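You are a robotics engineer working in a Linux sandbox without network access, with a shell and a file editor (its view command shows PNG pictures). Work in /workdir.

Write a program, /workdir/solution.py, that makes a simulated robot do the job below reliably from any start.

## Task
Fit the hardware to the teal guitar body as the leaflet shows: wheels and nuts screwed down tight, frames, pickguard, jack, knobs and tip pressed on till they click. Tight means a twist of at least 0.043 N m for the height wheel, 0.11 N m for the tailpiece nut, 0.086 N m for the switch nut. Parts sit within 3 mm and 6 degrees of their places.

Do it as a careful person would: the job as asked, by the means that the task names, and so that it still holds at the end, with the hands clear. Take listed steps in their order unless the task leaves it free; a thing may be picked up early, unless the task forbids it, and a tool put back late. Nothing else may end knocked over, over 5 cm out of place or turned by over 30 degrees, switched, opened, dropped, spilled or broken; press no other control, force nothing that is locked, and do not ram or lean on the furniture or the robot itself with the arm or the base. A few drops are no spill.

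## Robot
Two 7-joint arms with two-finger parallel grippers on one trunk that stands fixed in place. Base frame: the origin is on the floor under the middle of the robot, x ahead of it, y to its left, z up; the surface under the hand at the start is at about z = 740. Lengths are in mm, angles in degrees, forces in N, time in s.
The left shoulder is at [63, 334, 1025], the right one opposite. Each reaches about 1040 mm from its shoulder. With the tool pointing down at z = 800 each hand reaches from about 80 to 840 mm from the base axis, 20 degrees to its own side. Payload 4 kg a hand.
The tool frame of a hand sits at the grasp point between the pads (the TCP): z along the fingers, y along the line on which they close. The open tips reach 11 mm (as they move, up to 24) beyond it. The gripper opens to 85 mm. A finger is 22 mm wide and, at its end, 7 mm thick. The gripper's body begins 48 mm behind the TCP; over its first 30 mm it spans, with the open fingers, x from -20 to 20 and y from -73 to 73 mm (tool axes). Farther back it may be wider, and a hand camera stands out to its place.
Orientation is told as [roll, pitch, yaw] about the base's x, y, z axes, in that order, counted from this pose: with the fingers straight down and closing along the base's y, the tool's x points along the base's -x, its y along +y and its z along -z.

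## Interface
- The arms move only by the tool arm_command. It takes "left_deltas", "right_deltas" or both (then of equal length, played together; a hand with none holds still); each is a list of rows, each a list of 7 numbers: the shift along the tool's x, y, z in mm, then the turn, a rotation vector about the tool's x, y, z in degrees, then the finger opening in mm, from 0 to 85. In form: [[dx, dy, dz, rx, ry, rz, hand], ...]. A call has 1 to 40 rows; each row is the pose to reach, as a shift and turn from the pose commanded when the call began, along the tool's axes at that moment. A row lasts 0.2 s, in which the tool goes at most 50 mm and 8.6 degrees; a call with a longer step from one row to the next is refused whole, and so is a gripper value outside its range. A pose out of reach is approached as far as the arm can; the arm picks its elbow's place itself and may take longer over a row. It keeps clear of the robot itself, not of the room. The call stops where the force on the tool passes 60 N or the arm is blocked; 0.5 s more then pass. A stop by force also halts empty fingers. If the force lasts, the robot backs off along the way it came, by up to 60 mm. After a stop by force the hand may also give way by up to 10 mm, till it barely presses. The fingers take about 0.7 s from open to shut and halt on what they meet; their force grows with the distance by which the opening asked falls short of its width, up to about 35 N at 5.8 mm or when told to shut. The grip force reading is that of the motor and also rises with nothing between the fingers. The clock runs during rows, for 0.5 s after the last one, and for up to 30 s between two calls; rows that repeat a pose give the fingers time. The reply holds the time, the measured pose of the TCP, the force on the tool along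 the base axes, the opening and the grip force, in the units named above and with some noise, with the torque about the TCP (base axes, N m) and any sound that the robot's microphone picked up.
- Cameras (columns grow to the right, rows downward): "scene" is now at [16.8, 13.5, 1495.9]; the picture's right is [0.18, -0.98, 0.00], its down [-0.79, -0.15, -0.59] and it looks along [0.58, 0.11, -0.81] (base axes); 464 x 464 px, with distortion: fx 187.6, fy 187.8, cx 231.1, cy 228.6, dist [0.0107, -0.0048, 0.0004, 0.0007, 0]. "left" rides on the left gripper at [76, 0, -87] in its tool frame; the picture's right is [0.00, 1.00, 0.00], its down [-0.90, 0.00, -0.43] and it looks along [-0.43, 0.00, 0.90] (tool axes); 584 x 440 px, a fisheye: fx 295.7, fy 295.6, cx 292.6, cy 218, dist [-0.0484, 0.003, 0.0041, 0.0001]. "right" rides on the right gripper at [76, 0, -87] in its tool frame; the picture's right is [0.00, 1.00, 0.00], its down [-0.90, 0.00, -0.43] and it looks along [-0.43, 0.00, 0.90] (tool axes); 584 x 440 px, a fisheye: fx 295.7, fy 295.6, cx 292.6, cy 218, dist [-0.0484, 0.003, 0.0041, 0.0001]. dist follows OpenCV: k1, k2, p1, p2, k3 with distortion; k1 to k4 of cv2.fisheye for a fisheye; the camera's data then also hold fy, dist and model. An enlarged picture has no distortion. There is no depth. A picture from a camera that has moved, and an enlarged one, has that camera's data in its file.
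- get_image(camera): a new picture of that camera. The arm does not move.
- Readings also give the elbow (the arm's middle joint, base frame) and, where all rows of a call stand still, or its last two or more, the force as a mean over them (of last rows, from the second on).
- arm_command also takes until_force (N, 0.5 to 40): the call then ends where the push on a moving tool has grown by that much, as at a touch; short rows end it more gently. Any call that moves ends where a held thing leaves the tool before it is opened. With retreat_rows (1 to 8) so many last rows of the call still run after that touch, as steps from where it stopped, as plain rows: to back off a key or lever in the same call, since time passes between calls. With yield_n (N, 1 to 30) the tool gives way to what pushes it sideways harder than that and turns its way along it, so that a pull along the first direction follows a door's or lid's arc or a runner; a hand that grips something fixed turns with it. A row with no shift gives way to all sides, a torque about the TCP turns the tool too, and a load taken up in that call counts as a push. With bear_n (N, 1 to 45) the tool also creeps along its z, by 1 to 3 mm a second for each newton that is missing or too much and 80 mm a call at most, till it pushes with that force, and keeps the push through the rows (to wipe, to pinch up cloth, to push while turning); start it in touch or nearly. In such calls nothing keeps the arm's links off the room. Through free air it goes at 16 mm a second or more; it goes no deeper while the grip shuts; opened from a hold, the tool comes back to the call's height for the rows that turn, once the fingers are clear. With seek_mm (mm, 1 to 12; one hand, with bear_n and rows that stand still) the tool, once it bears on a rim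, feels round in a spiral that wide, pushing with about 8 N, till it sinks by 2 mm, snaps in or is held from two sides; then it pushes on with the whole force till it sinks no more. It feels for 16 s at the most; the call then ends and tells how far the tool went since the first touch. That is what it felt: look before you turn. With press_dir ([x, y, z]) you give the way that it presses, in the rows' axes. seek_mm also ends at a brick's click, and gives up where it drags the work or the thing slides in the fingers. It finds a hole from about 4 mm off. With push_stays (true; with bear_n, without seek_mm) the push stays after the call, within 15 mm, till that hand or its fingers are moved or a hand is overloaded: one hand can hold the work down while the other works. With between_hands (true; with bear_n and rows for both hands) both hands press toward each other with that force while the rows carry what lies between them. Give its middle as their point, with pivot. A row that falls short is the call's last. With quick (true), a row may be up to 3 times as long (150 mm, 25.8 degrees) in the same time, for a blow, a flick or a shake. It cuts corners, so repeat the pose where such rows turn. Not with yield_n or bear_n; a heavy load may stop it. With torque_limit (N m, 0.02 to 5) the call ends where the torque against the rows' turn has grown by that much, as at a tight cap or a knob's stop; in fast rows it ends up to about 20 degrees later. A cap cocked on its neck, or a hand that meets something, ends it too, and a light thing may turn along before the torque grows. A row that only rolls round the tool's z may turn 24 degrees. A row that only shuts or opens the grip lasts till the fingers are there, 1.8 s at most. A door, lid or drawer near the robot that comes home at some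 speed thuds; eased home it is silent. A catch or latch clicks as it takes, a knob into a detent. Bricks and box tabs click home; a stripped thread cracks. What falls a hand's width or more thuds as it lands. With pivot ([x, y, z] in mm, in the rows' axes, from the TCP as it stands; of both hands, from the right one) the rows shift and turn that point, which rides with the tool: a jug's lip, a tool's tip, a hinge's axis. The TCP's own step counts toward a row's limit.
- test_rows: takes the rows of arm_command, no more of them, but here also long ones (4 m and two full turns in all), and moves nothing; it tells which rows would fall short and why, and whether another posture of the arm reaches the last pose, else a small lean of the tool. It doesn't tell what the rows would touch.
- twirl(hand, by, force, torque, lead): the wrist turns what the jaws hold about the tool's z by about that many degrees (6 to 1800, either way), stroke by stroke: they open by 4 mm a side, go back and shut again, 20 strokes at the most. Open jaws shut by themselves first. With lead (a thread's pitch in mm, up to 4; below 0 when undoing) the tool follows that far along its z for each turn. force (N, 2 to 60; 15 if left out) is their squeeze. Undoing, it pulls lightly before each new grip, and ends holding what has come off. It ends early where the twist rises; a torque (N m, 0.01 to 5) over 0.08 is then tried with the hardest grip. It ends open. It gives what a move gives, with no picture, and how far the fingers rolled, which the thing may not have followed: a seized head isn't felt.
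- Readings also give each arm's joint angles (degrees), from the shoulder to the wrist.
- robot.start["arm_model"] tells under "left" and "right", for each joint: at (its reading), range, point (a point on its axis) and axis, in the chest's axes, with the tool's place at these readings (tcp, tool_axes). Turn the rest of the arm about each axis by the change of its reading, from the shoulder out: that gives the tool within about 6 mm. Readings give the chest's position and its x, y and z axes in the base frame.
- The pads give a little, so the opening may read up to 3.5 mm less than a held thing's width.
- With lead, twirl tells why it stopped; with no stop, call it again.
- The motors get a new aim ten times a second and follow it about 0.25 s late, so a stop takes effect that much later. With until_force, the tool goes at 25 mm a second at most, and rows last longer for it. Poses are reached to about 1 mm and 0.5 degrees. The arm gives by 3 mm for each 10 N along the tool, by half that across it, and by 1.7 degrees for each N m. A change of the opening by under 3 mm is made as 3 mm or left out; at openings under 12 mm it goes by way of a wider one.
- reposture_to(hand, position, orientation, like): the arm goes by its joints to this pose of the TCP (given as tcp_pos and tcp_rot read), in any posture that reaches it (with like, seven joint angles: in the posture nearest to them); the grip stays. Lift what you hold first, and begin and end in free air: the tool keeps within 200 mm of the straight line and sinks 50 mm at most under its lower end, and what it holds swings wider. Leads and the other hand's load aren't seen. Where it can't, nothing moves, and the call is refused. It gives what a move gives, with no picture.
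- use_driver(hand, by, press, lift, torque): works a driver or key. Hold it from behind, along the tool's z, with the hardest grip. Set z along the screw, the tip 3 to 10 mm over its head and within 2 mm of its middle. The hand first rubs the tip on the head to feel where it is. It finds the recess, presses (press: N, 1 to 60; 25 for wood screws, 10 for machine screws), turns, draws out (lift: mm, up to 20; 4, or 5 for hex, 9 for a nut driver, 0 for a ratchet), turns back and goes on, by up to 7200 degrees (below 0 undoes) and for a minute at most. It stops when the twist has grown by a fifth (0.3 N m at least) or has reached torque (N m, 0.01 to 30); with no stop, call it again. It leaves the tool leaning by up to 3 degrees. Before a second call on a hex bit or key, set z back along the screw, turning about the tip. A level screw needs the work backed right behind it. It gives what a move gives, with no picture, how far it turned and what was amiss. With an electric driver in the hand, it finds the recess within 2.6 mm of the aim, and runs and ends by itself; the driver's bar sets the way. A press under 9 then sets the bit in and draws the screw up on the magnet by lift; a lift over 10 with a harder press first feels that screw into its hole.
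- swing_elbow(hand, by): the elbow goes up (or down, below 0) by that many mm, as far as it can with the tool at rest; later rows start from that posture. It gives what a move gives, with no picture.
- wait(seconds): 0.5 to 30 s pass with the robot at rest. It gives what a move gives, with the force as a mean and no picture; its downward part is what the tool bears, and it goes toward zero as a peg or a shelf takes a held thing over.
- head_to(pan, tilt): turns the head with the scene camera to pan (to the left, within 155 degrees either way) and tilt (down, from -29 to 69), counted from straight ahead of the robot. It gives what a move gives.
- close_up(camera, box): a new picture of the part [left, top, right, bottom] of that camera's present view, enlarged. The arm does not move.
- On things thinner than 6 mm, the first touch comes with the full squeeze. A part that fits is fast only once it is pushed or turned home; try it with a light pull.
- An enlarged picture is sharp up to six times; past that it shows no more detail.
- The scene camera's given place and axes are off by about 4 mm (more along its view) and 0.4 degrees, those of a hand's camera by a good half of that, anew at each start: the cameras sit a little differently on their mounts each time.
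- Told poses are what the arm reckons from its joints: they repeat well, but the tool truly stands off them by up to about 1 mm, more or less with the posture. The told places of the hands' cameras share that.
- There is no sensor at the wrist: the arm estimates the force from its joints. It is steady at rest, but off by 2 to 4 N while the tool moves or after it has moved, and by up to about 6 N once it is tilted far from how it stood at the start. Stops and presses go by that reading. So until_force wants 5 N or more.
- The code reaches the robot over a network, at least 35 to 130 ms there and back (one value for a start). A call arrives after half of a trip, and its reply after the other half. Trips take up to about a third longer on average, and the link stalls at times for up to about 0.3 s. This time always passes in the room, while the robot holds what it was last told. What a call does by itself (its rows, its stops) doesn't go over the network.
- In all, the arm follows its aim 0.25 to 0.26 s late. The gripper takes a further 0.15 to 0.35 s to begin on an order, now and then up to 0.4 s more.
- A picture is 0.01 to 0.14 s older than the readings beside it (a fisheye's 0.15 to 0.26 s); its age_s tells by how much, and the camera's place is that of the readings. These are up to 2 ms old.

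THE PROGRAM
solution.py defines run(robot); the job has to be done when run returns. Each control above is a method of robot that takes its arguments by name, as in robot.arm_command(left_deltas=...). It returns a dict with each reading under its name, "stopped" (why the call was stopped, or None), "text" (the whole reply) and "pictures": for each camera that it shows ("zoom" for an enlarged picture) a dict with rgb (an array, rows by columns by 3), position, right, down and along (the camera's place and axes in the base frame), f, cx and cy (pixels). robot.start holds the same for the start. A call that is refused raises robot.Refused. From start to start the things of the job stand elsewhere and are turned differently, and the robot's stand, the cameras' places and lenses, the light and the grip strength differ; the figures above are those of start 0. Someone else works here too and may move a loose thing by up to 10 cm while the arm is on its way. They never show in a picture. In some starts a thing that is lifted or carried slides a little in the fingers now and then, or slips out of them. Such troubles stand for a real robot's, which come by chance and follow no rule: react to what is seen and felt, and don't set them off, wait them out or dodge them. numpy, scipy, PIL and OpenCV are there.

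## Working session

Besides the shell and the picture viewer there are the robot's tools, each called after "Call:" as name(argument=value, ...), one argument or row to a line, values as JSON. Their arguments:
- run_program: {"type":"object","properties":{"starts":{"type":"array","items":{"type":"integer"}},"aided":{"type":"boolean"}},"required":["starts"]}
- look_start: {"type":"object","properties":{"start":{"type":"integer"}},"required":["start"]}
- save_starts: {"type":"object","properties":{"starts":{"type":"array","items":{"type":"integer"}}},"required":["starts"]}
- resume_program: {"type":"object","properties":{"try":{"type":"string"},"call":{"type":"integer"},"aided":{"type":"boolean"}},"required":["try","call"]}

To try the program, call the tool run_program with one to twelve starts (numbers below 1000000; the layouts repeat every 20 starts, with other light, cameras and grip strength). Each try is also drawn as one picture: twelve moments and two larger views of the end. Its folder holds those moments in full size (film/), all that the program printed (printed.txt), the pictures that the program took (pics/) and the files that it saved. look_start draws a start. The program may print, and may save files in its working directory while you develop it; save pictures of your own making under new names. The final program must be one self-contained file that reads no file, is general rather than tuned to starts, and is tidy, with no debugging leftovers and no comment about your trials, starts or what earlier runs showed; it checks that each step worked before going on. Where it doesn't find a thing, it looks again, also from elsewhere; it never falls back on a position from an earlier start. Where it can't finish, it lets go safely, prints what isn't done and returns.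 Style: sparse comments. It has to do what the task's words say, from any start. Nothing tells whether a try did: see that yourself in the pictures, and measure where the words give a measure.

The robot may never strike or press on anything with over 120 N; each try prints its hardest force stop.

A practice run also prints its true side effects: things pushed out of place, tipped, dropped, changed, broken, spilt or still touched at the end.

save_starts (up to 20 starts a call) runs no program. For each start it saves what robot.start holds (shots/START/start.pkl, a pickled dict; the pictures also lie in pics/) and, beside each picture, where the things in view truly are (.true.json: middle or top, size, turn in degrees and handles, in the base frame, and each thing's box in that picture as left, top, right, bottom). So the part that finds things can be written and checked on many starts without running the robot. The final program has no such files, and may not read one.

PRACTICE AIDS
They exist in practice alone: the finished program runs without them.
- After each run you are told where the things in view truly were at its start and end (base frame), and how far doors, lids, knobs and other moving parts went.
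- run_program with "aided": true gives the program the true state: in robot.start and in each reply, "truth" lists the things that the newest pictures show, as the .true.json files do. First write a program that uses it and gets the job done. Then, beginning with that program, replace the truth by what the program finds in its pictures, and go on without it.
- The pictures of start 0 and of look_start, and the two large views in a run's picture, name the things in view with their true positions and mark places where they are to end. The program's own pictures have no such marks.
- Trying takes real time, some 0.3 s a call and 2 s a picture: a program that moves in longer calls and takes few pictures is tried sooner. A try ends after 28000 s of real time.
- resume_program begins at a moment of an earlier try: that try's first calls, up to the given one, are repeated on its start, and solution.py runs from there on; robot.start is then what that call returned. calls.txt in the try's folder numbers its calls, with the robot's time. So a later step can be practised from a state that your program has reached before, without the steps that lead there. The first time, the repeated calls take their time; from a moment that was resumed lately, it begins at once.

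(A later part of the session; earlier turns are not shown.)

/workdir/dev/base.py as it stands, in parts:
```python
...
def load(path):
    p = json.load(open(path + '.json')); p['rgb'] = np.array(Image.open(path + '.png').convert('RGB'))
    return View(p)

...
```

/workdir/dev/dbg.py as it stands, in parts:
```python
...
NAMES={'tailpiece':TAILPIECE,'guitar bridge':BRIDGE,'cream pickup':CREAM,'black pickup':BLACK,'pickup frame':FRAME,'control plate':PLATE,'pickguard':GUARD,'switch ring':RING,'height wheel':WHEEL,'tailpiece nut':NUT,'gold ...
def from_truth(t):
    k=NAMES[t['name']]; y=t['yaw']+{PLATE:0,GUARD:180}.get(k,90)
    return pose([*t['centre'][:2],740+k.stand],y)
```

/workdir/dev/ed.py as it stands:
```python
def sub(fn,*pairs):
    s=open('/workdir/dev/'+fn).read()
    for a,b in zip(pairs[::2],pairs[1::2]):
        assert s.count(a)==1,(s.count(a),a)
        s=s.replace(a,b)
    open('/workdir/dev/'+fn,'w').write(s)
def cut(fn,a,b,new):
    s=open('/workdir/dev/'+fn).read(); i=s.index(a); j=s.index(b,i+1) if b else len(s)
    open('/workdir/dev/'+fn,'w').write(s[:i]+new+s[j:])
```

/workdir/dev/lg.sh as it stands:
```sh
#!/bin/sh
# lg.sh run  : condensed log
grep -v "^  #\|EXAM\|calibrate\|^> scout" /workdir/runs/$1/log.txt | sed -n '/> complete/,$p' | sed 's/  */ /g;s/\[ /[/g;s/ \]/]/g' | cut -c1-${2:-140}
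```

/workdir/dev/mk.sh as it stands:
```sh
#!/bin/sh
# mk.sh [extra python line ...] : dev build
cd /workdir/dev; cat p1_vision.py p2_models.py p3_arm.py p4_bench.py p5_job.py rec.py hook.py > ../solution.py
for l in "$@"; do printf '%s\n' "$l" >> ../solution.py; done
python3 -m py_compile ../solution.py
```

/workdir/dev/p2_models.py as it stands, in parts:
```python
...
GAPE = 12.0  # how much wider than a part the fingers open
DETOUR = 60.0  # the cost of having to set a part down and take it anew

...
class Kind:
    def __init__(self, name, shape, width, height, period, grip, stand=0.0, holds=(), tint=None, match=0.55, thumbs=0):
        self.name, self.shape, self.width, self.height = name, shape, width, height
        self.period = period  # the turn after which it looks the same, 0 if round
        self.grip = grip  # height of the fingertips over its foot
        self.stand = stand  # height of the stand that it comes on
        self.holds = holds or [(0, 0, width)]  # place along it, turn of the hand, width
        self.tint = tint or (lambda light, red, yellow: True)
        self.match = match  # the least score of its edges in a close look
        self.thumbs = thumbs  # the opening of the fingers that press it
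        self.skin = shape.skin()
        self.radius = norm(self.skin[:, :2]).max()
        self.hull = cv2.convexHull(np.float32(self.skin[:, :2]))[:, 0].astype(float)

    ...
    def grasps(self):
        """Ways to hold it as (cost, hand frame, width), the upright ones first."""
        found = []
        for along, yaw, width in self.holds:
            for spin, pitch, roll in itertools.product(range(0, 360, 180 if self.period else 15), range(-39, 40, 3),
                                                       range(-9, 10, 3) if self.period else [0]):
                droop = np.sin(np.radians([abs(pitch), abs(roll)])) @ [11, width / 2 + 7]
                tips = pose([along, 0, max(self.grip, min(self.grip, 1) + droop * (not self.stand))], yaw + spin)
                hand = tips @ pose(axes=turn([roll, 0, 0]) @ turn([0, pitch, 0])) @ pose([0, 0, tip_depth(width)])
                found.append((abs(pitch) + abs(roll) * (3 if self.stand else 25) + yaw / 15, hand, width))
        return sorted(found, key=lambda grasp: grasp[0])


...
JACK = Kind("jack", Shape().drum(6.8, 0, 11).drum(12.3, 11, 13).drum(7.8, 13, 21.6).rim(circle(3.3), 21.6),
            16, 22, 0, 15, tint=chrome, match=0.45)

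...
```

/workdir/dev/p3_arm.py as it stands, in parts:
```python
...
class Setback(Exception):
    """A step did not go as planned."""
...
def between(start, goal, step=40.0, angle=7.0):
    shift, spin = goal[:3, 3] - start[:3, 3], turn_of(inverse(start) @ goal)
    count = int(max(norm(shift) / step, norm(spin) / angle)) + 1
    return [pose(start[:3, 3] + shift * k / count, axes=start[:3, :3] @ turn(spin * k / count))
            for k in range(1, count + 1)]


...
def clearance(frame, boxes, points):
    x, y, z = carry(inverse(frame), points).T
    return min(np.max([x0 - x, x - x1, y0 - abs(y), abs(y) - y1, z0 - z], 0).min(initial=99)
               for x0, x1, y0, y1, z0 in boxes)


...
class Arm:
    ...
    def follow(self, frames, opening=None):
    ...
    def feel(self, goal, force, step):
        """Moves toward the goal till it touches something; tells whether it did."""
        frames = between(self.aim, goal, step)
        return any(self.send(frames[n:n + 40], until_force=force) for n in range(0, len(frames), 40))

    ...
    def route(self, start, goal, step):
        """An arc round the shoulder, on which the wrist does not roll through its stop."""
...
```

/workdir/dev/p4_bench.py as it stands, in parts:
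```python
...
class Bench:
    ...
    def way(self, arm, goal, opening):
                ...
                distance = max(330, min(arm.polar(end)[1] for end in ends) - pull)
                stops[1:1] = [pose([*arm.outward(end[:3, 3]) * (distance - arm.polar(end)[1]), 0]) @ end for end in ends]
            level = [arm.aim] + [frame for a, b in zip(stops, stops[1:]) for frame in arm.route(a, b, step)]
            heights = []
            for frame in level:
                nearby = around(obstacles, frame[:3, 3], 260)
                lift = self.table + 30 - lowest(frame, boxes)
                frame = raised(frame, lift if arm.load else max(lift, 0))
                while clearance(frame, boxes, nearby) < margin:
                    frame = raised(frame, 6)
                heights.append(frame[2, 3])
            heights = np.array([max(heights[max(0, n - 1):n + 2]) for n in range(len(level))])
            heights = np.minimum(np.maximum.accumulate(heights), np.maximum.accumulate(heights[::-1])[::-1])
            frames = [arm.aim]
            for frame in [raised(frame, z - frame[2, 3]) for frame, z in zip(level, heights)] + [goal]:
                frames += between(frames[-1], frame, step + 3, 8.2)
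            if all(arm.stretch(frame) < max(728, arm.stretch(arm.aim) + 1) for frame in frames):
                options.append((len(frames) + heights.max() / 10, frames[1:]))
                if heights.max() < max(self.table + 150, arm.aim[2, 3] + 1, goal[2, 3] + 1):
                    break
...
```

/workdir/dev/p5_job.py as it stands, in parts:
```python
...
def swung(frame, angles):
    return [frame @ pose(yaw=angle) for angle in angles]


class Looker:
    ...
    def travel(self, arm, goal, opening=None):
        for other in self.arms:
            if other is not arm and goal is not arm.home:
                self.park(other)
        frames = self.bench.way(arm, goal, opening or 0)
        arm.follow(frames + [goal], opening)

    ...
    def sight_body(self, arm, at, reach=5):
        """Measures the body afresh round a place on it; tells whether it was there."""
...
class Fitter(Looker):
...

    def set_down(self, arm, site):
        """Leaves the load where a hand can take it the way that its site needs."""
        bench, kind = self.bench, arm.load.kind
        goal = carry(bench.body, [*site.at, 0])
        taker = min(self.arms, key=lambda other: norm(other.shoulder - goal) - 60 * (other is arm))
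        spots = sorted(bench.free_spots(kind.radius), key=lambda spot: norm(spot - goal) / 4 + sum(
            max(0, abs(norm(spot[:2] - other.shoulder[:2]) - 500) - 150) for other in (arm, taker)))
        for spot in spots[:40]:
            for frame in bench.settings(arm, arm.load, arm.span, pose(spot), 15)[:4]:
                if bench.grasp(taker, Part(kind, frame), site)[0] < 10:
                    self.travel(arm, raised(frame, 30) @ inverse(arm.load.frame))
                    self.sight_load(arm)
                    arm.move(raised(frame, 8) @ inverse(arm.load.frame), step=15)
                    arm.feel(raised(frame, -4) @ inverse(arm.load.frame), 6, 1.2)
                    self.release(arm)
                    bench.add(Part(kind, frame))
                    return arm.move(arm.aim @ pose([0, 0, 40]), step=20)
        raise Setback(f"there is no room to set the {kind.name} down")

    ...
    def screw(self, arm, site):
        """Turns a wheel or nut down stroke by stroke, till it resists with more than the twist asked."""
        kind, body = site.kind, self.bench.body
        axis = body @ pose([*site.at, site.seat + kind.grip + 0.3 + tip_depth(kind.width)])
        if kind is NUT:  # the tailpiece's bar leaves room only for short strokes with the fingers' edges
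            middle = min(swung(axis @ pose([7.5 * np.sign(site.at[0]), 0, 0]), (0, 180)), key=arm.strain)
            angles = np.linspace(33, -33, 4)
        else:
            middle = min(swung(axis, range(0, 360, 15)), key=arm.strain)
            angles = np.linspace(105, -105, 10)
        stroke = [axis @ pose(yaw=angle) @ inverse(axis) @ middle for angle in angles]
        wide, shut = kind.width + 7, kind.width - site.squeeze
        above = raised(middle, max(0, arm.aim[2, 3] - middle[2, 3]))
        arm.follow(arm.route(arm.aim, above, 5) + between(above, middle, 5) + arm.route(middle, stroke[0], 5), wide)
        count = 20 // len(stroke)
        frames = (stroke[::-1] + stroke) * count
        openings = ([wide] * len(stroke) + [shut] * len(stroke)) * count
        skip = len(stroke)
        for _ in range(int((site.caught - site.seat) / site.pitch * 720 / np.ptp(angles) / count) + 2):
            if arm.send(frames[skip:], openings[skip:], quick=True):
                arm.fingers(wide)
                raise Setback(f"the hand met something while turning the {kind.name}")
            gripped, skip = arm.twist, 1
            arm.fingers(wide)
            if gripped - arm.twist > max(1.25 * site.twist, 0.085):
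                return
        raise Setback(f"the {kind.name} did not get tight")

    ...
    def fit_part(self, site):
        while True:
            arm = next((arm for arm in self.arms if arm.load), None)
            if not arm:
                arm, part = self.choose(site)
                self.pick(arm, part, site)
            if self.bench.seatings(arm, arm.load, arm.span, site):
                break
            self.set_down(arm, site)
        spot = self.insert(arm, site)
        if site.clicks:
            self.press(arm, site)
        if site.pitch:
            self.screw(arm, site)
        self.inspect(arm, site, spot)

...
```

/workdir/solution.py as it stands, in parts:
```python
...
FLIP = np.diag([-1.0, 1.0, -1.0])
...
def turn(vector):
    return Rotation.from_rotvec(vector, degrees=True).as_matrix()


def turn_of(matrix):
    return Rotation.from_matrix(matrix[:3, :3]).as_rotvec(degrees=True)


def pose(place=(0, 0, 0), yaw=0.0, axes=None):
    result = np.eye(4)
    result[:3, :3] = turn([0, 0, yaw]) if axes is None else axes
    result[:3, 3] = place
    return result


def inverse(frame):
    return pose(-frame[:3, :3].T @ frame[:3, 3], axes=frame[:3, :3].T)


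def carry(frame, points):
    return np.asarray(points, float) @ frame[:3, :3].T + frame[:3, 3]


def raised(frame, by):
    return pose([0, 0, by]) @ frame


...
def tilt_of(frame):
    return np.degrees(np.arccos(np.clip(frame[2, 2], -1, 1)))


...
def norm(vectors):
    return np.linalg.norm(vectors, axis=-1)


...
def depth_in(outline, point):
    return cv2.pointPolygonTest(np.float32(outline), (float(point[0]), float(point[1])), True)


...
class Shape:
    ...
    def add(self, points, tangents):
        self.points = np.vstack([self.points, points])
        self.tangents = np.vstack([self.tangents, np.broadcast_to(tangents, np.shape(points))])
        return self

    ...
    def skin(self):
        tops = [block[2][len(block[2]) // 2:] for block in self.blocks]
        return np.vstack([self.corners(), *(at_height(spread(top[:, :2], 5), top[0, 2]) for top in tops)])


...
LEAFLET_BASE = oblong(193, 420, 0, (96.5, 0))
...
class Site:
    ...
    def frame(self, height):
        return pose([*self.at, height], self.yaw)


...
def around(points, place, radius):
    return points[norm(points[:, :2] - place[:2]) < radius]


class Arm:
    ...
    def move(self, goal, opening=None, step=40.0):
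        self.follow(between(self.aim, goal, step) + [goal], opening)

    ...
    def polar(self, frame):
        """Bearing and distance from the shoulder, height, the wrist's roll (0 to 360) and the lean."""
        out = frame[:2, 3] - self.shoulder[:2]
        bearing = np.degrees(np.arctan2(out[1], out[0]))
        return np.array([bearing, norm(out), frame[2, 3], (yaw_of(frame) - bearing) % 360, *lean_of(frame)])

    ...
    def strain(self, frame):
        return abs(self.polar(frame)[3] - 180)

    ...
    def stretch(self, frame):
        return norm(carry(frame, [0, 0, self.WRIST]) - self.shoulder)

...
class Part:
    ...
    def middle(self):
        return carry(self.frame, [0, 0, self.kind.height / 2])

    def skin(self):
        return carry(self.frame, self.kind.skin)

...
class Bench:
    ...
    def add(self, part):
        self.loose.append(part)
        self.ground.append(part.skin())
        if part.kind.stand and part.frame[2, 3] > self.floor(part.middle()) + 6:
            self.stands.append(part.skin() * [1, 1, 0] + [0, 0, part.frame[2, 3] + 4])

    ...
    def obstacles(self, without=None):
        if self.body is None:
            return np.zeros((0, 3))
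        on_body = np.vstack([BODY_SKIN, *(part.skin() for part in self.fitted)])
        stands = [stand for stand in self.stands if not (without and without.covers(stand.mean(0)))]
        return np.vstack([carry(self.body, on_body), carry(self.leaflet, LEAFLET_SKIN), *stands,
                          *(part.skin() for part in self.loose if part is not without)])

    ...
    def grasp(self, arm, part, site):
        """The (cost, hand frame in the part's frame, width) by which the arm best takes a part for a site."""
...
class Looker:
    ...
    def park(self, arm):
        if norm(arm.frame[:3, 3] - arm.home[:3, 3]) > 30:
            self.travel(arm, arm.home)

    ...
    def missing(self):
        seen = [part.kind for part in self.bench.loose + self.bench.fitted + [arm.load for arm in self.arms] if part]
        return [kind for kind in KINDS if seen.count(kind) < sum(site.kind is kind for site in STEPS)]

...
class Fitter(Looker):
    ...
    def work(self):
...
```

Call:
run_program(
  starts=[0,9],
  aided=true,
)

```text
start 0: the program crashed; ended at 0 s after 0 calls; force stops 0; side effects: none; picture: runs/015_start0/film.png
truly, at the start (base frame, mm): cream pickup middle [462.0, -229.0, 753.0], turned -96.0 degrees; black pickup middle [444.0, -316.0, 753.0], turned -84.0 degrees; guitar bridge middle [613.0, 358.0, 747.0], turned -91.0 degrees; tailpiece middle [621.0, 493.0, 748.0], turned 108.0 degrees; control plate middle [723.0, 450.0, 753.0], turned -79.0 degrees; switch ring middle [721.0, -400.0, 753.0], turned -97.0 degrees; pickup frame middle [642.0, -227.0, 744.0], turned -104.0 degrees; pickup frame middle [647.0, -310.0, 744.0], turned -99.0 degrees; height wheel middle [505.0, 376.0, 744.0], turned 58.0 degrees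; tailpiece nut middle [435.0, 623.0, 747.0], turned -80.0 degrees; height wheel middle [765.0, 323.0, 744.0], turned 90.0 degrees; tailpiece nut middle [576.0, 557.0, 747.0], turned -78.0 degrees; gold dome knob middle [441.0, 389.0, 749.0], turned 102.0 degrees; gold dome knob middle [491.0, 487.0, 749.0], turned 94.0 degrees; gold dome knob middle [527.0, 561.0, 749.0], turned 73.0 degrees; gold dome knob middle [541.0, 327.0, 749.0], turned 147.0 degrees
truly, at the end (base frame, mm): cream pickup middle [462.0, -229.0, 753.0], turned -96.0 degrees; black pickup middle [444.0, -316.0, 753.0], turned -84.0 degrees; guitar bridge middle [613.0, 358.0, 747.0], turned -91.0 degrees; tailpiece middle [621.0, 493.0, 748.0], turned 108.0 degrees; control plate middle [723.0, 450.0, 753.0], turned -79.0 degrees; switch ring middle [721.0, -400.0, 753.0], turned -97.0 degrees; pickup frame middle [642.0, -227.0, 744.0], turned -104.0 degrees; pickup frame middle [647.0, -310.0, 744.0], turned -99.0 degrees; height wheel middle [505.0, 376.0, 744.0], turned 58.0 degrees; tailpiece nut middle [435.0, 623.0, 747.0], turned -80.0 degrees; height wheel middle [765.0, 323.0, 744.0], turned 90.0 degrees; tailpiece nut middle [576.0, 557.0, 747.0], turned -78.0 degrees; gold dome knob middle [441.0, 389.0, 749.0], turned 102.0 degrees; gold dome knob middle [491.0, 487.0, 749.0], turned 94.0 degrees; gold dome knob middle [527.0, 561.0, 749.0], turned 73.0 degrees; gold dome knob middle [541.0, 327.0, 749.0], turned 147.0 degrees
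Traceback (most recent call last):
  File "solution.py", line 1281, in <module>
    exec(open('/workdir/dev/dbg.py').read())
    ~~~~^^^^^^^^^^^^^^^^^^^^^^^^^^^^^^^^^^^^
  File "<string>", line 17, in <module>
NameError: name 'CREAM' is not defined

start 9: the program crashed; ended at 0 s after 0 calls; force stops 0; side effects: none; picture: runs/015_start9/film.png
truly, at the start (base frame, mm): cream pickup middle [415.0, -266.0, 753.0], turned -179.0 degrees; black pickup middle [344.0, -254.0, 753.0], turned -176.0 degrees; guitar bridge middle [480.0, 604.0, 747.0], turned -7.0 degrees; tailpiece middle [357.0, 528.0, 748.0], turned -85.0 degrees; control plate middle [621.0, 502.0, 753.0], turned -60.0 degrees; switch ring middle [712.0, -207.0, 753.0], turned -109.0 degrees; pickup frame middle [490.0, -162.0, 744.0], turned -87.0 degrees; pickup frame middle [521.0, -246.0, 744.0], turned -60.0 degrees; height wheel middle [535.0, 591.0, 744.0], turned 116.0 degrees; tailpiece nut middle [486.0, 531.0, 747.0], turned -169.0 degrees; height wheel middle [363.0, 476.0, 744.0], turned -100.0 degrees; tailpiece nut middle [354.0, 438.0, 747.0], turned 107.0 degrees; gold dome knob middle [710.0, 544.0, 749.0], turned -86.0 degrees; gold dome knob middle [528.0, 407.0, 749.0], turned 31.0 degrees; gold dome knob middle [445.0, 454.0, 749.0], turned -117.0 degrees; gold dome knob middle [401.0, 428.0, 749.0], turned -146.0 degrees
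truly, at the end (base frame, mm): cream pickup middle [415.0, -266.0, 753.0], turned -179.0 degrees; black pickup middle [344.0, -254.0, 753.0], turned -176.0 degrees; guitar bridge middle [480.0, 604.0, 747.0], turned -7.0 degrees; tailpiece middle [357.0, 528.0, 748.0], turned -85.0 degrees; control plate middle [621.0, 502.0, 753.0], turned -60.0 degrees; switch ring middle [712.0, -207.0, 753.0], turned -109.0 degrees; pickup frame middle [490.0, -162.0, 744.0], turned -87.0 degrees; pickup frame middle [521.0, -246.0, 744.0], turned -60.0 degrees; height wheel middle [535.0, 591.0, 744.0], turned 116.0 degrees; tailpiece nut middle [486.0, 531.0, 747.0], turned -169.0 degrees; height wheel middle [363.0, 476.0, 744.0], turned -100.0 degrees; tailpiece nut middle [354.0, 438.0, 747.0], turned 107.0 degrees; gold dome knob middle [710.0, 544.0, 749.0], turned -86.0 degrees; gold dome knob middle [528.0, 407.0, 749.0], turned 31.0 degrees; gold dome knob middle [445.0, 454.0, 749.0], turned -117.0 degrees; gold dome knob middle [401.0, 428.0, 749.0], turned -146.0 degrees
Traceback (most recent call last):
  File "solution.py", line 1281, in <module>
    exec(open('/workdir/dev/dbg.py').read())
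    ~~~~^^^^^^^^^^^^^^^^^^^^^^^^^^^^^^^^^^^^
  File "<string>", line 17, in <module>
NameError: name 'CREAM' is not defined
```

```bash
cd /workdir/dev; sed -i "s/:CREAM,/:PICKUP,/;s/:BLACK,/:PICKUP,/" dbg.py; sed -i 's#python3 -m py_compile ../solution.py#(cd /tmp \&\& python3 /workdir/solution.py)#' mk.sh; ./mk.sh
cat > fake.py <<'E'
# kinematic stand-in for planner tests: python3 fake.py layouts...
for f in ('p1_vision','p2_models','p3_arm','p4_bench','p5_job','dbg'): exec(compile(open(f+'.py').read(),f+'.py','exec'))
import traceback,time
T=pickle.load(open('truth0.pkl','rb')); Bs=pickle.load(open('bodies.pkl','rb'))
class Fake:
    Refused=KeyError
    def __init__(s,n):
        s.start=pickle.load(open(f'../shots/{n%20}/start.pkl','rb')); s.r=dict(s.start); s.t=0
    def arm_command(s,until_force=None,quick=False,**k):
        (key,rows),=k.items(); h=key.split('_')[0]; arm=[a for a in J.arms if a.side==h][0]
        f0=pose(s.r[h+'_tcp_pos'],axes=Rotation.from_euler('xyz',s.r[h+'_tcp_rot'],degrees=True).as_matrix()); last=f0
        assert len(rows)<=40
        for r in rows:
            f=f0@pose(FLIP@r[:3],axes=turn(FLIP@r[3:6])); d=inverse(last)@f; last=f
            assert norm(d[:3,3])<=50*(1+2*quick) and norm(turn_of(d))<=8.6*(1+2*quick),(d[:3,3],turn_of(d))
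            assert arm.stretch(f)<732,arm.stretch(f)
            if arm.strain(f)>172 and s.t>10: print('   strain',arm.strain(f))
        s.t+=len(rows)*.2+.6
        s.r.update({h+'_tcp_pos':f[:3,3],h+'_tcp_rot':Rotation.from_matrix(f[:3,:3]).as_euler('xyz',degrees=True),h+'_gripper_width':max(r[6],s.__dict__.get('w',0)),h+'_moment':[0,0,.3*quick],h+'_joint angles':[0]*6+[arm.sign*(180-arm.polar(f)[3])],'text':'heard: snap' if until_force else ''})
        return s.r
Fitter.examine=lambda s,arm,part,*a,**k: part
Fitter.sight_body=lambda s,*a,**k: True
Fitter.sight_load=lambda s,*a,**k: True
def inspect(s,arm,site,spot):
    arm.move(raised(arm.aim,40)); s.bench.fitted.append(Part(site.kind,spot))
Fitter.inspect=inspect
_pick=Fitter.pick
def pick(s,arm,part,site):
    c,hold,w=s.bench.grasp(arm,part,site)[:3]; s.robot.w=w
    if c>6: print(f'   {part.kind.name} {arm.side} dist {norm(part.frame[:2,3]-arm.shoulder[:2]):.0f} cost {c:.0f} tilt {tilt_of(hold):.0f} w {w}')
    _pick(s,arm,part,site)
Fitter.pick=pick
Fitter.recover=lambda s,*a: traceback.print_exc(limit=-2)
def lay(n):
    rng=np.random.default_rng(n); b=J.bench; b.body=Bs[n%20]; base=raised(b.body,-47)
    ps=[Part(NAMES[t['name']],from_truth(t)) for t in T[n%20]]
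    for x in range(225,400,10):
        b.leaflet=base@pose([x,20,0],rng.uniform(-10,10))
        if all(max(depth_in(LEAFLET_BASE,q) for q in carry(inverse(b.leaflet),p.skin()[::5]))<-12 for p in ps): break
    for p in ps: b.add(p)
    while J.missing():
        k=J.missing()[0]; p=Part(k,base@pose([rng.uniform(-190,250),rng.uniform(-480,-260-k.radius),k.stand],rng.uniform(0,360)))
        if len(around(b.obstacles(),p.middle(),k.radius+16))==0 and norm(p.frame[:2,3]-J.arms[0].shoulder[:2])<800: b.add(p)
for n in map(int,sys.argv[1:]):
    t=time.time(); R=Fake(n); J=Fitter(R)
    for a in J.arms: J.park(a)
    lay(n)
    try: J.work()
    except Exception: traceback.print_exc(limit=-3)
    print(n,len(J.bench.fitted),f'sim {R.t:.0f} cpu {time.time()-t:.0f}')
E
python3 fake.py 0 9 1 2 2>&1 | tail -40
```

```text
Traceback (most recent call last):
  File "p3_arm.py", line 92, in follow
    stopped = self.send(between(self.aim, frames[0], 48, 8.4)[:-1] + frames[:count], opening)
  File "p3_arm.py", line 83, in send
    reply = self.note(self.robot.arm_command(**{self.side + "_deltas": rows.tolist()}, **options))
                      ~~~~~~~~~~~~~~~~~~~~~~^^^^^^^^^^^^^^^^^^^^^^^^^^^^^^^^^^^^^^^^^^^^^^^^^^^^^
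  File "/workdir/dev/fake.py", line 16, in arm_command
    assert arm.stretch(f)<732,arm.stretch(f)
           ^^^^^^^^^^^^^^^^^^
AssertionError: 734.7252474649327
Traceback (most recent call last):
  File "p3_arm.py", line 92, in follow
    stopped = self.send(between(self.aim, frames[0], 48, 8.4)[:-1] + frames[:count], opening)
  File "p3_arm.py", line 83, in send
    reply = self.note(self.robot.arm_command(**{self.side + "_deltas": rows.tolist()}, **options))
                      ~~~~~~~~~~~~~~~~~~~~~~^^^^^^^^^^^^^^^^^^^^^^^^^^^^^^^^^^^^^^^^^^^^^^^^^^^^^
  File "/workdir/dev/fake.py", line 16, in arm_command
    assert arm.stretch(f)<732,arm.stretch(f)
           ^^^^^^^^^^^^^^^^^^
AssertionError: 732.7721766918853
   strain 175.93581421940462
   pickguard right dist 726 cost 10 tilt 3 w 55
   jack right dist 535 cost 21 tilt 21 w 16
0 11 sim 342 cpu 4
   jack right dist 454 cost 15 tilt 15 w 16
9 11 sim 346 cpu 4
   pickup frame right dist 818 cost 30 tilt 24 w 46
   jack left dist 770 cost 13 tilt 12 w 16
1 20 sim 588 cpu 8
   tailpiece nut left dist 780 cost 15 tilt 15 w 18
2 20 sim 592 cpu 10
```

```bash
cd /workdir/dev; python3 - <<'E'
from ed import *
sub('p2_models.py','DETOUR = 60.0','DETOUR = 16.0','thumbs=0):','thumbs=0,\n                 ledge=1.0):',
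'''        self.stand = stand ''','''        self.ledge = ledge - stand  # the fingertips' corners stay above this
        self.stand = stand ''','max(self.grip, min(self.grip, 1) + droop * (not self.stand))','max(self.grip, self.ledge + droop)',
'tint=chrome, match=0.45)','tint=chrome, match=0.5, ledge=13.3)')
sub('p5_job.py','''        taker = min(self.arms, key=lambda other: norm(other.shoulder - goal) - 60 * (other is arm))
''','''        taker = self.upright_arm(site, arm)
''','''    def set_down(self''','''    def upright_arm(self, site, preferred):
        """An arm that reaches a site with its fingers straight down."""
        place = carry(self.bench.body, [*site.at, 0])[:2]
        return min(self.arms, key=lambda arm: max(norm(place - arm.shoulder[:2]), 695) - (arm is preferred))

    def set_down(self''',
'''        above = raised(middle, max(0, arm.aim[2, 3] - middle[2, 3]))
        arm.follow(arm.route(arm.aim, above, 5) + between(above, middle, 5) + arm.route(middle, stroke[0], 5), wide)
''','''        above = raised(stroke[0], 24)
        clear = raised(arm.aim, above[2, 3] - arm.aim[2, 3])
        arm.follow(between(arm.aim, clear, 12) + arm.route(clear, above, 12) + [above], wide)
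        if arm.feel(stroke[0], 9, 4):
            raise Setback(f"the fingers met something beside the {kind.name}")
''',
'''        if site.clicks:
            self.press''','''        if (site.clicks or site.pitch) and self.upright_arm(site, arm) is not arm:
            arm = self.upright_arm(site, arm)
            self.travel(arm, min(swung(self.bench.body @ site.frame(85), (0, 180)), key=arm.effort), 40)
            self.sight_body(arm, site.at)
        if site.clicks:
            self.press''')
E
python3 fake.py $(seq 0 19) 2>&1 | grep -v strain | tail -70
```

```text
  File "p5_job.py", line 23, in travel
    frames = self.bench.way(arm, goal, opening or 0)
  File "p4_bench.py", line 106, in way
    raise Setback(f"the {arm.side} arm has no free way")
Setback: the right arm has no free way
Traceback (most recent call last):
  File "p5_job.py", line 238, in set_down
    self.travel(arm, raised(frame, 30) @ inverse(arm.load.frame))
    ~~~~~~~~~~~^^^^^^^^^^^^^^^^^^^^^^^^^^^^^^^^^^^^^^^^^^^^^^^^^^
  File "p5_job.py", line 23, in travel
    frames = self.bench.way(arm, goal, opening or 0)
  File "p4_bench.py", line 106, in way
    raise Setback(f"the {arm.side} arm has no free way")
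Setback: the right arm has no free way
   pickguard right dist 726 cost 10 tilt 3 w 55
   jack right dist 535 cost 16 tilt 0 w 16
0 20 sim 611 cpu 9
   pickup frame right dist 818 cost 30 tilt 24 w 46
   jack right dist 596 cost 16 tilt 0 w 16
1 20 sim 612 cpu 10
   tailpiece nut left dist 780 cost 15 tilt 15 w 18
2 20 sim 603 cpu 7
   knob left dist 235 cost 6 tilt 6 w 19
3 20 sim 624 cpu 7
   height wheel left dist 659 cost 21 tilt 18 w 17
   bridge left dist 704 cost 31 tilt 27 w 15
   pickup frame right dist 768 cost 12 tilt 12 w 46
   jack right dist 693 cost 15 tilt 15 w 16
4 20 sim 616 cpu 7
5 20 sim 607 cpu 7
   height wheel left dist 735 cost 7 tilt 6 w 17
   pickguard right dist 786 cost 43 tilt 17 w 55
   jack right dist 494 cost 9 tilt 9 w 16
6 20 sim 617 cpu 9
   pickup frame right dist 791 cost 37 tilt 15 w 10
   jack right dist 704 cost 15 tilt 15 w 16
   switch nut right dist 759 cost 9 tilt 9 w 19
7 20 sim 630 cpu 7
   jack right dist 570 cost 9 tilt 9 w 16
   control plate left dist 719 cost 10 tilt 3 w 32
   switch tip right dist 740 cost 7 tilt 6 w 11
8 20 sim 611 cpu 7
   jack right dist 454 cost 15 tilt 15 w 16
9 20 sim 606 cpu 7
   jack right dist 634 cost 9 tilt 9 w 16
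10 20 sim 612 cpu 7
   tailpiece nut left dist 751 cost 11 tilt 9 w 18
   pickup frame right dist 775 cost 12 tilt 12 w 46
   jack right dist 727 cost 22 tilt 6 w 16
   knob left dist 733 cost 6 tilt 6 w 19
11 20 sim 618 cpu 8
   pickup frame right dist 731 cost 13 tilt 12 w 46
   jack right dist 613 cost 15 tilt 15 w 16
12 20 sim 607 cpu 8
   height wheel left dist 786 cost 16 tilt 15 w 17
   switch tip right dist 728 cost 7 tilt 6 w 11
13 20 sim 616 cpu 9
   tailpiece nut left dist 672 cost 18 tilt 15 w 18
   pickup right dist 316 cost 7 tilt 0 w 68
14 20 sim 614 cpu 7
   pickup frame right dist 781 cost 34 tilt 12 w 10
15 10 sim 314 cpu 5
   tailpiece nut left dist 742 cost 17 tilt 12 w 18
16 20 sim 615 cpu 8
17 20 sim 603 cpu 8
   pickup frame right dist 793 cost 15 tilt 15 w 46
   jack right dist 354 cost 9 tilt 9 w 16
18 20 sim 608 cpu 8
   jack right dist 611 cost 16 tilt 0 w 16
19 20 sim 609 cpu 9
```

```bash
cd /workdir/dev; python3 - <<'E'
from ed import *
sub('p4_bench.py','''                while clearance(frame, boxes, nearby) < margin:
                    frame = raised(frame, 6)
                heights.append(frame[2, 3])
''','''                gap = min(margin, *(norm(frame[:2, 3] - end[:2, 3]) / 6 for end in ends))
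                while clearance(raised(frame, gap - margin), boxes, nearby) < gap:
                    frame = raised(frame, 6)
                heights.append(frame[2, 3])
''')
E
python3 fake.py 15 2>&1 | tail -3; ./mk.sh
```

```text
Setback: the right arm has no free way
   pickup frame right dist 781 cost 34 tilt 12 w 10
15 10 sim 314 cpu 6
```

Call:
run_program(
  starts=[0,9],
  aided=true,
)

```text
start 0: the program ran to its end; ended at 173 s after 108 calls; force stops 0; side effects: gb tail is still touched; picture: runs/016_start0/film.png
truly, at the start (base frame, mm): cream pickup middle [462.0, -229.0, 753.0], turned -96.0 degrees; black pickup middle [444.0, -316.0, 753.0], turned -84.0 degrees; guitar bridge middle [613.0, 358.0, 747.0], turned -91.0 degrees; tailpiece middle [621.0, 493.0, 748.0], turned 108.0 degrees; control plate middle [723.0, 450.0, 753.0], turned -79.0 degrees; switch ring middle [721.0, -400.0, 753.0], turned -97.0 degrees; pickup frame middle [642.0, -227.0, 744.0], turned -104.0 degrees; pickup frame middle [647.0, -310.0, 744.0], turned -99.0 degrees; height wheel middle [505.0, 376.0, 744.0], turned 58.0 degrees; tailpiece nut middle [435.0, 623.0, 747.0], turned -80.0 degrees; height wheel middle [765.0, 323.0, 744.0], turned 90.0 degrees; tailpiece nut middle [576.0, 557.0, 747.0], turned -78.0 degrees; gold dome knob middle [441.0, 389.0, 749.0], turned 102.0 degrees; gold dome knob middle [491.0, 487.0, 749.0], turned 94.0 degrees; gold dome knob middle [527.0, 561.0, 749.0], turned 73.0 degrees; gold dome knob middle [541.0, 327.0, 749.0], turned 147.0 degrees
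truly, at the end (base frame, mm): cream pickup middle [462.0, -229.0, 753.0], turned -96.0 degrees; black pickup middle [444.0, -316.0, 753.0], turned -84.0 degrees; guitar bridge middle [613.0, 358.0, 747.0], turned -91.0 degrees; tailpiece middle [608.0, 128.0, 890.0], turned 90.0 degrees; control plate middle [723.0, 450.0, 753.0], turned -79.0 degrees; pickup frame middle [642.0, -227.0, 744.0], turned -104.0 degrees; pickup frame middle [647.0, -310.0, 744.0], turned -99.0 degrees; height wheel middle [505.0, 376.0, 744.0], turned 58.0 degrees; tailpiece nut middle [435.0, 623.0, 747.0], turned -80.0 degrees; height wheel middle [765.0, 323.0, 744.0], turned 90.0 degrees; tailpiece nut middle [576.0, 557.0, 747.0], turned -78.0 degrees; gold dome knob middle [441.0, 389.0, 749.0], turned 102.0 degrees; gold dome knob middle [491.0, 487.0, 749.0], turned 94.0 degrees; gold dome knob middle [527.0, 561.0, 749.0], turned 73.0 degrees; gold dome knob middle [541.0, 327.0, 749.0], turned 147.0 degrees; switch nut middle [496.0, -379.0, 744.0], turned -54.0 degrees
FAILED

start 9: the program ran to its end; ended at 904 s after 461 calls; force stops 0; side effects: gb guard is still touched; picture: runs/016_start9/film.png
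truly, at the start (base frame, mm): cream pickup middle [415.0, -266.0, 753.0], turned -179.0 degrees; black pickup middle [344.0, -254.0, 753.0], turned -176.0 degrees; guitar bridge middle [480.0, 604.0, 747.0], turned -7.0 degrees; tailpiece middle [357.0, 528.0, 748.0], turned -85.0 degrees; control plate middle [621.0, 502.0, 753.0], turned -60.0 degrees; switch ring middle [712.0, -207.0, 753.0], turned -109.0 degrees; pickup frame middle [490.0, -162.0, 744.0], turned -87.0 degrees; pickup frame middle [521.0, -246.0, 744.0], turned -60.0 degrees; height wheel middle [535.0, 591.0, 744.0], turned 116.0 degrees; tailpiece nut middle [486.0, 531.0, 747.0], turned -169.0 degrees; height wheel middle [363.0, 476.0, 744.0], turned -100.0 degrees; tailpiece nut middle [354.0, 438.0, 747.0], turned 107.0 degrees; gold dome knob middle [710.0, 544.0, 749.0], turned -86.0 degrees; gold dome knob middle [528.0, 407.0, 749.0], turned 31.0 degrees; gold dome knob middle [445.0, 454.0, 749.0], turned -117.0 degrees; gold dome knob middle [401.0, 428.0, 749.0], turned -146.0 degrees
truly, at the end (base frame, mm): cream pickup middle [498.0, 85.0, 788.0], turned -90.0 degrees; black pickup middle [498.0, -1.0, 788.0], turned -90.0 degrees; guitar bridge middle [498.0, 135.0, 804.0], turned -90.0 degrees; tailpiece middle [498.0, 185.0, 798.0], turned -90.0 degrees; control plate middle [621.0, 502.0, 753.0], turned -60.0 degrees; pickup frame middle [490.0, -162.0, 744.0], turned -87.0 degrees; pickup frame middle [521.0, -246.0, 744.0], turned -60.0 degrees; height wheel middle [534.0, 135.0, 793.0], turned 71.0 degrees; tailpiece nut middle [538.0, 185.0, 803.0], turned 130.0 degrees; height wheel middle [460.0, 135.0, 794.0], turned 74.0 degrees; tailpiece nut middle [456.0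, 185.0, 803.0], turned 37.0 degrees; gold dome knob middle [710.0, 544.0, 749.0], turned -86.0 degrees; gold dome knob middle [528.0, 407.0, 749.0], turned 31.0 degrees; gold dome knob middle [445.0, 454.0, 749.0], turned -117.0 degrees; gold dome knob middle [401.0, 428.0, 749.0], turned -146.0 degrees; pickguard middle [419.0, 29.0, 850.0], turned -91.0 degrees
FAILED
```

```bash
cd /workdir/dev; ./lg.sh 016_start0 | head -14; ./lg.sh 016_start9 110 | grep -v "complete\|sight_load\|> insert" | head -90
```

```text
> complete tailpiece@(0.0, 50.0) [151s]
> pick left tailpiece[620.4 492.4 740.] tailpiece@(0.0, 50.0) [151s]
 LOOK 88 examine taice:0.73 fit 0.50 [620.65 492.77 740.] [0. -0. 18.58] tone [-0.24 0.15 0.14]
> insert left tailpiece@(0.0, 50.0) [157s]
 LOOK 95 sight_body other:0.30
!! insert Setback('the body was not where it had been seen')
> recover [163s]
> insert left tailpiece@(0.0, 50.0) [164s]
 LOOK 99 sight_body other:0.31
!! insert Setback('the body was not where it had been seen')
> recover [168s]
> insert left tailpiece@(0.0, 50.0) [169s]
 LOOK 103 sight_body other:0.30
!! insert Setback('the body was not where it had been seen')
> pick left tailpiece[357. 528.8 740.] tailpiece@(0.0, 50.0) [159s]
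 LOOK 89 examine taice:0.75 fit 0.48 [356.93 528.46 740.01] [0. 0. 5.] tone [-0.25 0.18 0.16]
 LOOK 96 sight_body other:0.77 fit 0.59 [498.32 132.56 786.84] [0.02 0.08 -0.28]
 HELD [0.35 -0.1 -25.19] [-0.3 0.17 179.87]
 FOOT [-0.12 49.99 3.56] [0.19 0.11 -0.05]
 LOOK 103 inspect taice:0.82 fit 0.52 [498.85 182.58 789.86] [0.02 0.08 -0.2]
 TRUTH [('tailpiece', [0.4, 50.5, 11.1], [3.0, 19.0], 0, -90.0)]
> pick left height wheel[363.6 476.4 740.] height wheel@(-37.0, 0.0) [183s]
 LOOK 106 examine heiel:0.74 taiut:0.51 fit 0.60 [363.58 475.81 740.] [-0. -0. -0.] tone [-0.57 0.34 0.82]
 LOOK 113 sight_body other:0.68 fit 0.50 [498.82 132.11 787.65] [0.39 -0.38 -0.23]
 HELD [-0.19 0.02 -25.83] [-0.01 -0.18 135.1]
 FOOT [-37.02 -0.4 5.08] [0.04 -0.18 -59.77]
> screw left height wheel@(-37.0, 0.0) [207s]
 LOOK 126 inspect heiel:0.82 fit 0.77 [461.47 132.16 789.41] [0.55 -0.14 -60.13]
 TRUTH [('height wheel', [-37.8, -0.2, 6.6], [3.0, 11.0], 0, 74.0)]
> pick left height wheel[535.9 591.2 740.] height wheel@(37.0, 0.0) [252s]
 LOOK 129 examine heiel:0.72 taiut:0.48 fit 0.76 [535.12 591.16 740.] [0. -0. 0.] tone [-0.18 0.42 0.89]
 LOOK 136 sight_body other:0.75 fit 0.49 [499.02 132.01 787.58] [-0.07 0.23 -0.13]
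 HELD [0.22 0.05 -25.04] [-0.11 0.16 -150.1]
 LOOK 143 sight_body other:0.76 fit 0.52 [498.87 132.2 787.64] [0.03 0.17 -0.09]
 HELD [0.2 0.04 -25.01] [-0.13 0.13 -150.1]
 FOOT [36.47 -0.12 3.96] [-0.08 -0.05 -45.21]
> screw left height wheel@(37.0, 0.0) [293s]
 LOOK 159 inspect heiel:0.83 fit 0.75 [535.4 131.82 789.53] [-0.03 0.17 -45.19]
 TRUTH [('height wheel', [36.1, -0.1, 5.5], [2.0, 10.0], 0, 71.0)]
> pick left bridge[480.3 605. 740.] bridge@(0.0, 0.0) [359s]
 LOOK 163 examine brige:0.86 fit 0.58 [479.98 604.74 740.] [0. 0. 83.26] tone [0.54 0. 0.02]
 LOOK 170 sight_body other:0.75 fit 0.53 [498.88 132.69 786.36] [0.01 -0.27 -0.26]
 HELD [-0.12 0.23 -25.9] [-0.31 -0.3 179.63]
 FOOT [0.28 -0.32 11.54] [-0.01 0.07 -0.11]
 LOOK 177 inspect brige:0.83 fit 0.78 [497.99 132.09 796.35] [0.01 -0.27 -0.03]
 TRUTH [('guitar bridge', [0.2, 0.3, 17.6], [10.0, 25.0], 0, -90.0)]
> pick left tailpiece nut[354.2 439.1 740.] tailpiece nut@(-41.0, 50.0) [383s]
 LOOK 180 examine taiut:0.65 swiut:0.42 fit 0.72 [354.66 438.82 740.] [-0. -0. 0.] tone [-0.04 0.21 0.19]
 LOOK 187 sight_body other:0.72 fit 0.57 [499.03 132.44 786.92] [0.01 -0.03 -0.28]
 HELD [1.19 0.05 -26.77] [0.16 0.02 135.]
 FOOT [-41.25 49.67 16.63] [0.1 -0.06 -44.93]
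> screw left tailpiece nut@(-41.0, 50.0) [404s]
 LOOK 214 inspect taiut:0.80 fit 0.77 [457. 184. 794.92] [0.02 -0.02 -45.28]
 TRUTH [('tailpiece nut', [-42.3, 50.4, 16.1], [9.0, 23.0], 0, 36.0)]
> pick left tailpiece nut[486.9 531.9 740.] tailpiece nut@(41.0, 50.0) [589s]
 LOOK 217 examine taiut:0.71 swiut:0.53 fit 0.81 [486.28 531.98 740.] [0. -0. 0.] tone [-0.06 0.21 0.19]
 LOOK 224 sight_body other:0.68 fit 0.39 [499.27 134.1 787.26] [-0.06 0.15 -0.45]
 HELD [0.9 0.04 -27.4] [0.33 0.27 164.9]
 FOOT [41.44 50.47 17.01] [0.1 0.14 -45.05]
> screw left tailpiece nut@(41.0, 50.0) [607s]
 LOOK 247 inspect taiut:0.78 fit 0.83 [538.15 185.47 795.11] [-0.11 0.12 -45.55]
 TRUTH [('tailpiece nut', [38.3, 51.2, 15.9], [9.0, 23.0], 0, 130.0)]
> pick left pickup[415.1 -265. 740.] pickup@(0.0, -50.0) [747s]
 LOOK 250 examine picup:0.81 fit 0.85 [415.19 -266.57 740.01] [0. 0. 90.82] tone [0.46 0.12 0.2]
 LOOK 257 sight_body other:0.72 fit 0.53 [499. 135.52 787.02] [-0.04 -0.13 -0.21]
 HELD [0.03 0.12 -37.69] [-0.08 0.09 0.23]
 FOOT [-0.01 -50.13 -12.35] [-0.09 0.27 179.93]
 LOOK 264 inspect picup:0.79 fit 0.73 [498.85 85.3 775.06] [-0.21 0.07 179.71]
 TRUTH [('cream pickup', [-0.8, -50.5, 0.9], [-12.0, 13.0], 0, -90.0)]
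> pick left pickup[345.6 -252.4 740.] pickup@(0.0, -136.0) [770s]
 LOOK 267 examine picup:0.85 fit 0.68 [345.1 -254.31 740.01] [0. 0. 93.55] tone [-0.47 0.08 0.08]
 LOOK 274 sight_body other:0.73 fit 0.70 [499.28 135.28 786.89] [0.17 -0.03 -0.26]
 HELD [0.07 -0.09 -37.76] [-0.24 0.23 0.34]
 FOOT [0.41 -136.39 -11.56] [0.16 -0.04 -179.9]
 LOOK 281 inspect picup:0.84 fit 0.76 [499.16 -0.88 774.51] [-0.05 -0.26 179.86]
 TRUTH [('black pickup', [-0.6, -136.3, 1.5], [-12.0, 13.0], 0, -90.0)]
> pick right pickguard[623.7 -208.9 752.] pickguard@(-78.0, -104.5) [791s]
 LOOK 285 examine picrd:0.74 fit 0.73 [623.44 -210.07 752.01] [0. -0. 89.95] tone [0.08 0.38 0.15]
 LOOK 292 sight_body other:0.68 fit 0.68 [499.59 134.49 787.18] [-0.09 0. -0.5]
 HELD [-11.19 -0.68 -17.1] [-0.02 0.05 -0.2]
 LOOK 299 sight_body other:0.69 fit 0.67 [499.55 134.42 787.15] [-0.1 0.03 -0.39]
 HELD [-11.17 -0.66 -17.06] [-0. 0.07 -0.22]
 LOOK 306 sight_body other:0.69 fit 0.68 [499.83 134.13 786.95] [-0.04 0. -0.53]
 HELD [-11.2 -0.65 -17.07] [0.01 0.05 -0.23]
 LOOK 313 sight_body other:0.69 fit 0.66 [499.22 134.36 787.71] [-0.05 -0.01 -0.36]
 HELD [-11.16 -0.69 -17.02] [0.04 0.06 -0.21]
 LOOK 320 sight_body other:0.68 fit 0.67 [499. 134.47 787.26] [-0.09 0.17 -0.32]
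 HELD [-11.13 -0.69 -17.04] [0.02 0.1 -0.3]
 LOOK 327 sight_body other:0.69 fit 0.68 [499.91 134.68 787.27] [0.05 0. -0.53]
 HELD [-11.12 -0.69 -17.01] [-0.03 0.07 -0.35]
!! insert Setback('the pickguard did not slide into its place')
> recover [857s]
 LOOK 335 sight_body other:0.68 fit 0.67 [499.06 134.45 786.82] [-0.16 0.17 -0.25]
 HELD [-11.14 -0.69 -17.04] [-0.07 0.01 -0.25]
 LOOK 342 sight_body other:0.69 fit 0.69 [499.66 134.34 787.19] [0.02 0.06 -0.41]
 HELD [-11.13 -0.66 -17.02] [-0.03 0.04 -0.25]
 LOOK 349 sight_body other:0.68 fit 0.67 [499.42 134.37 786.92] [-0.14 0.02 -0.45]
 HELD [-11.13 -0.65 -17.01] [-0.03 0.04 -0.26]
 LOOK 356 sight_body other:0.68 fit 0.62 [499.47 134.4 786.97] [-0.15 -0.06 -0.47]
 HELD [-11.16 -0.66 -16.97] [0.01 0.04 -0.27]
 LOOK 363 sight_body other:0.68 fit 0.66 [499.61 134.39 787.07] [-0.13 -0.07 -0.47]
 HELD [-11.15 -0.66 -16.94] [0.03 -0.03 -0.28]
 LOOK 370 sight_body other:0.68 fit 0.67 [499.81 134.54 787.15] [-0.06 0. -0.41]
 HELD [-11.14 -0.66 -17.01] [0.04 -0.05 -0.34]
```

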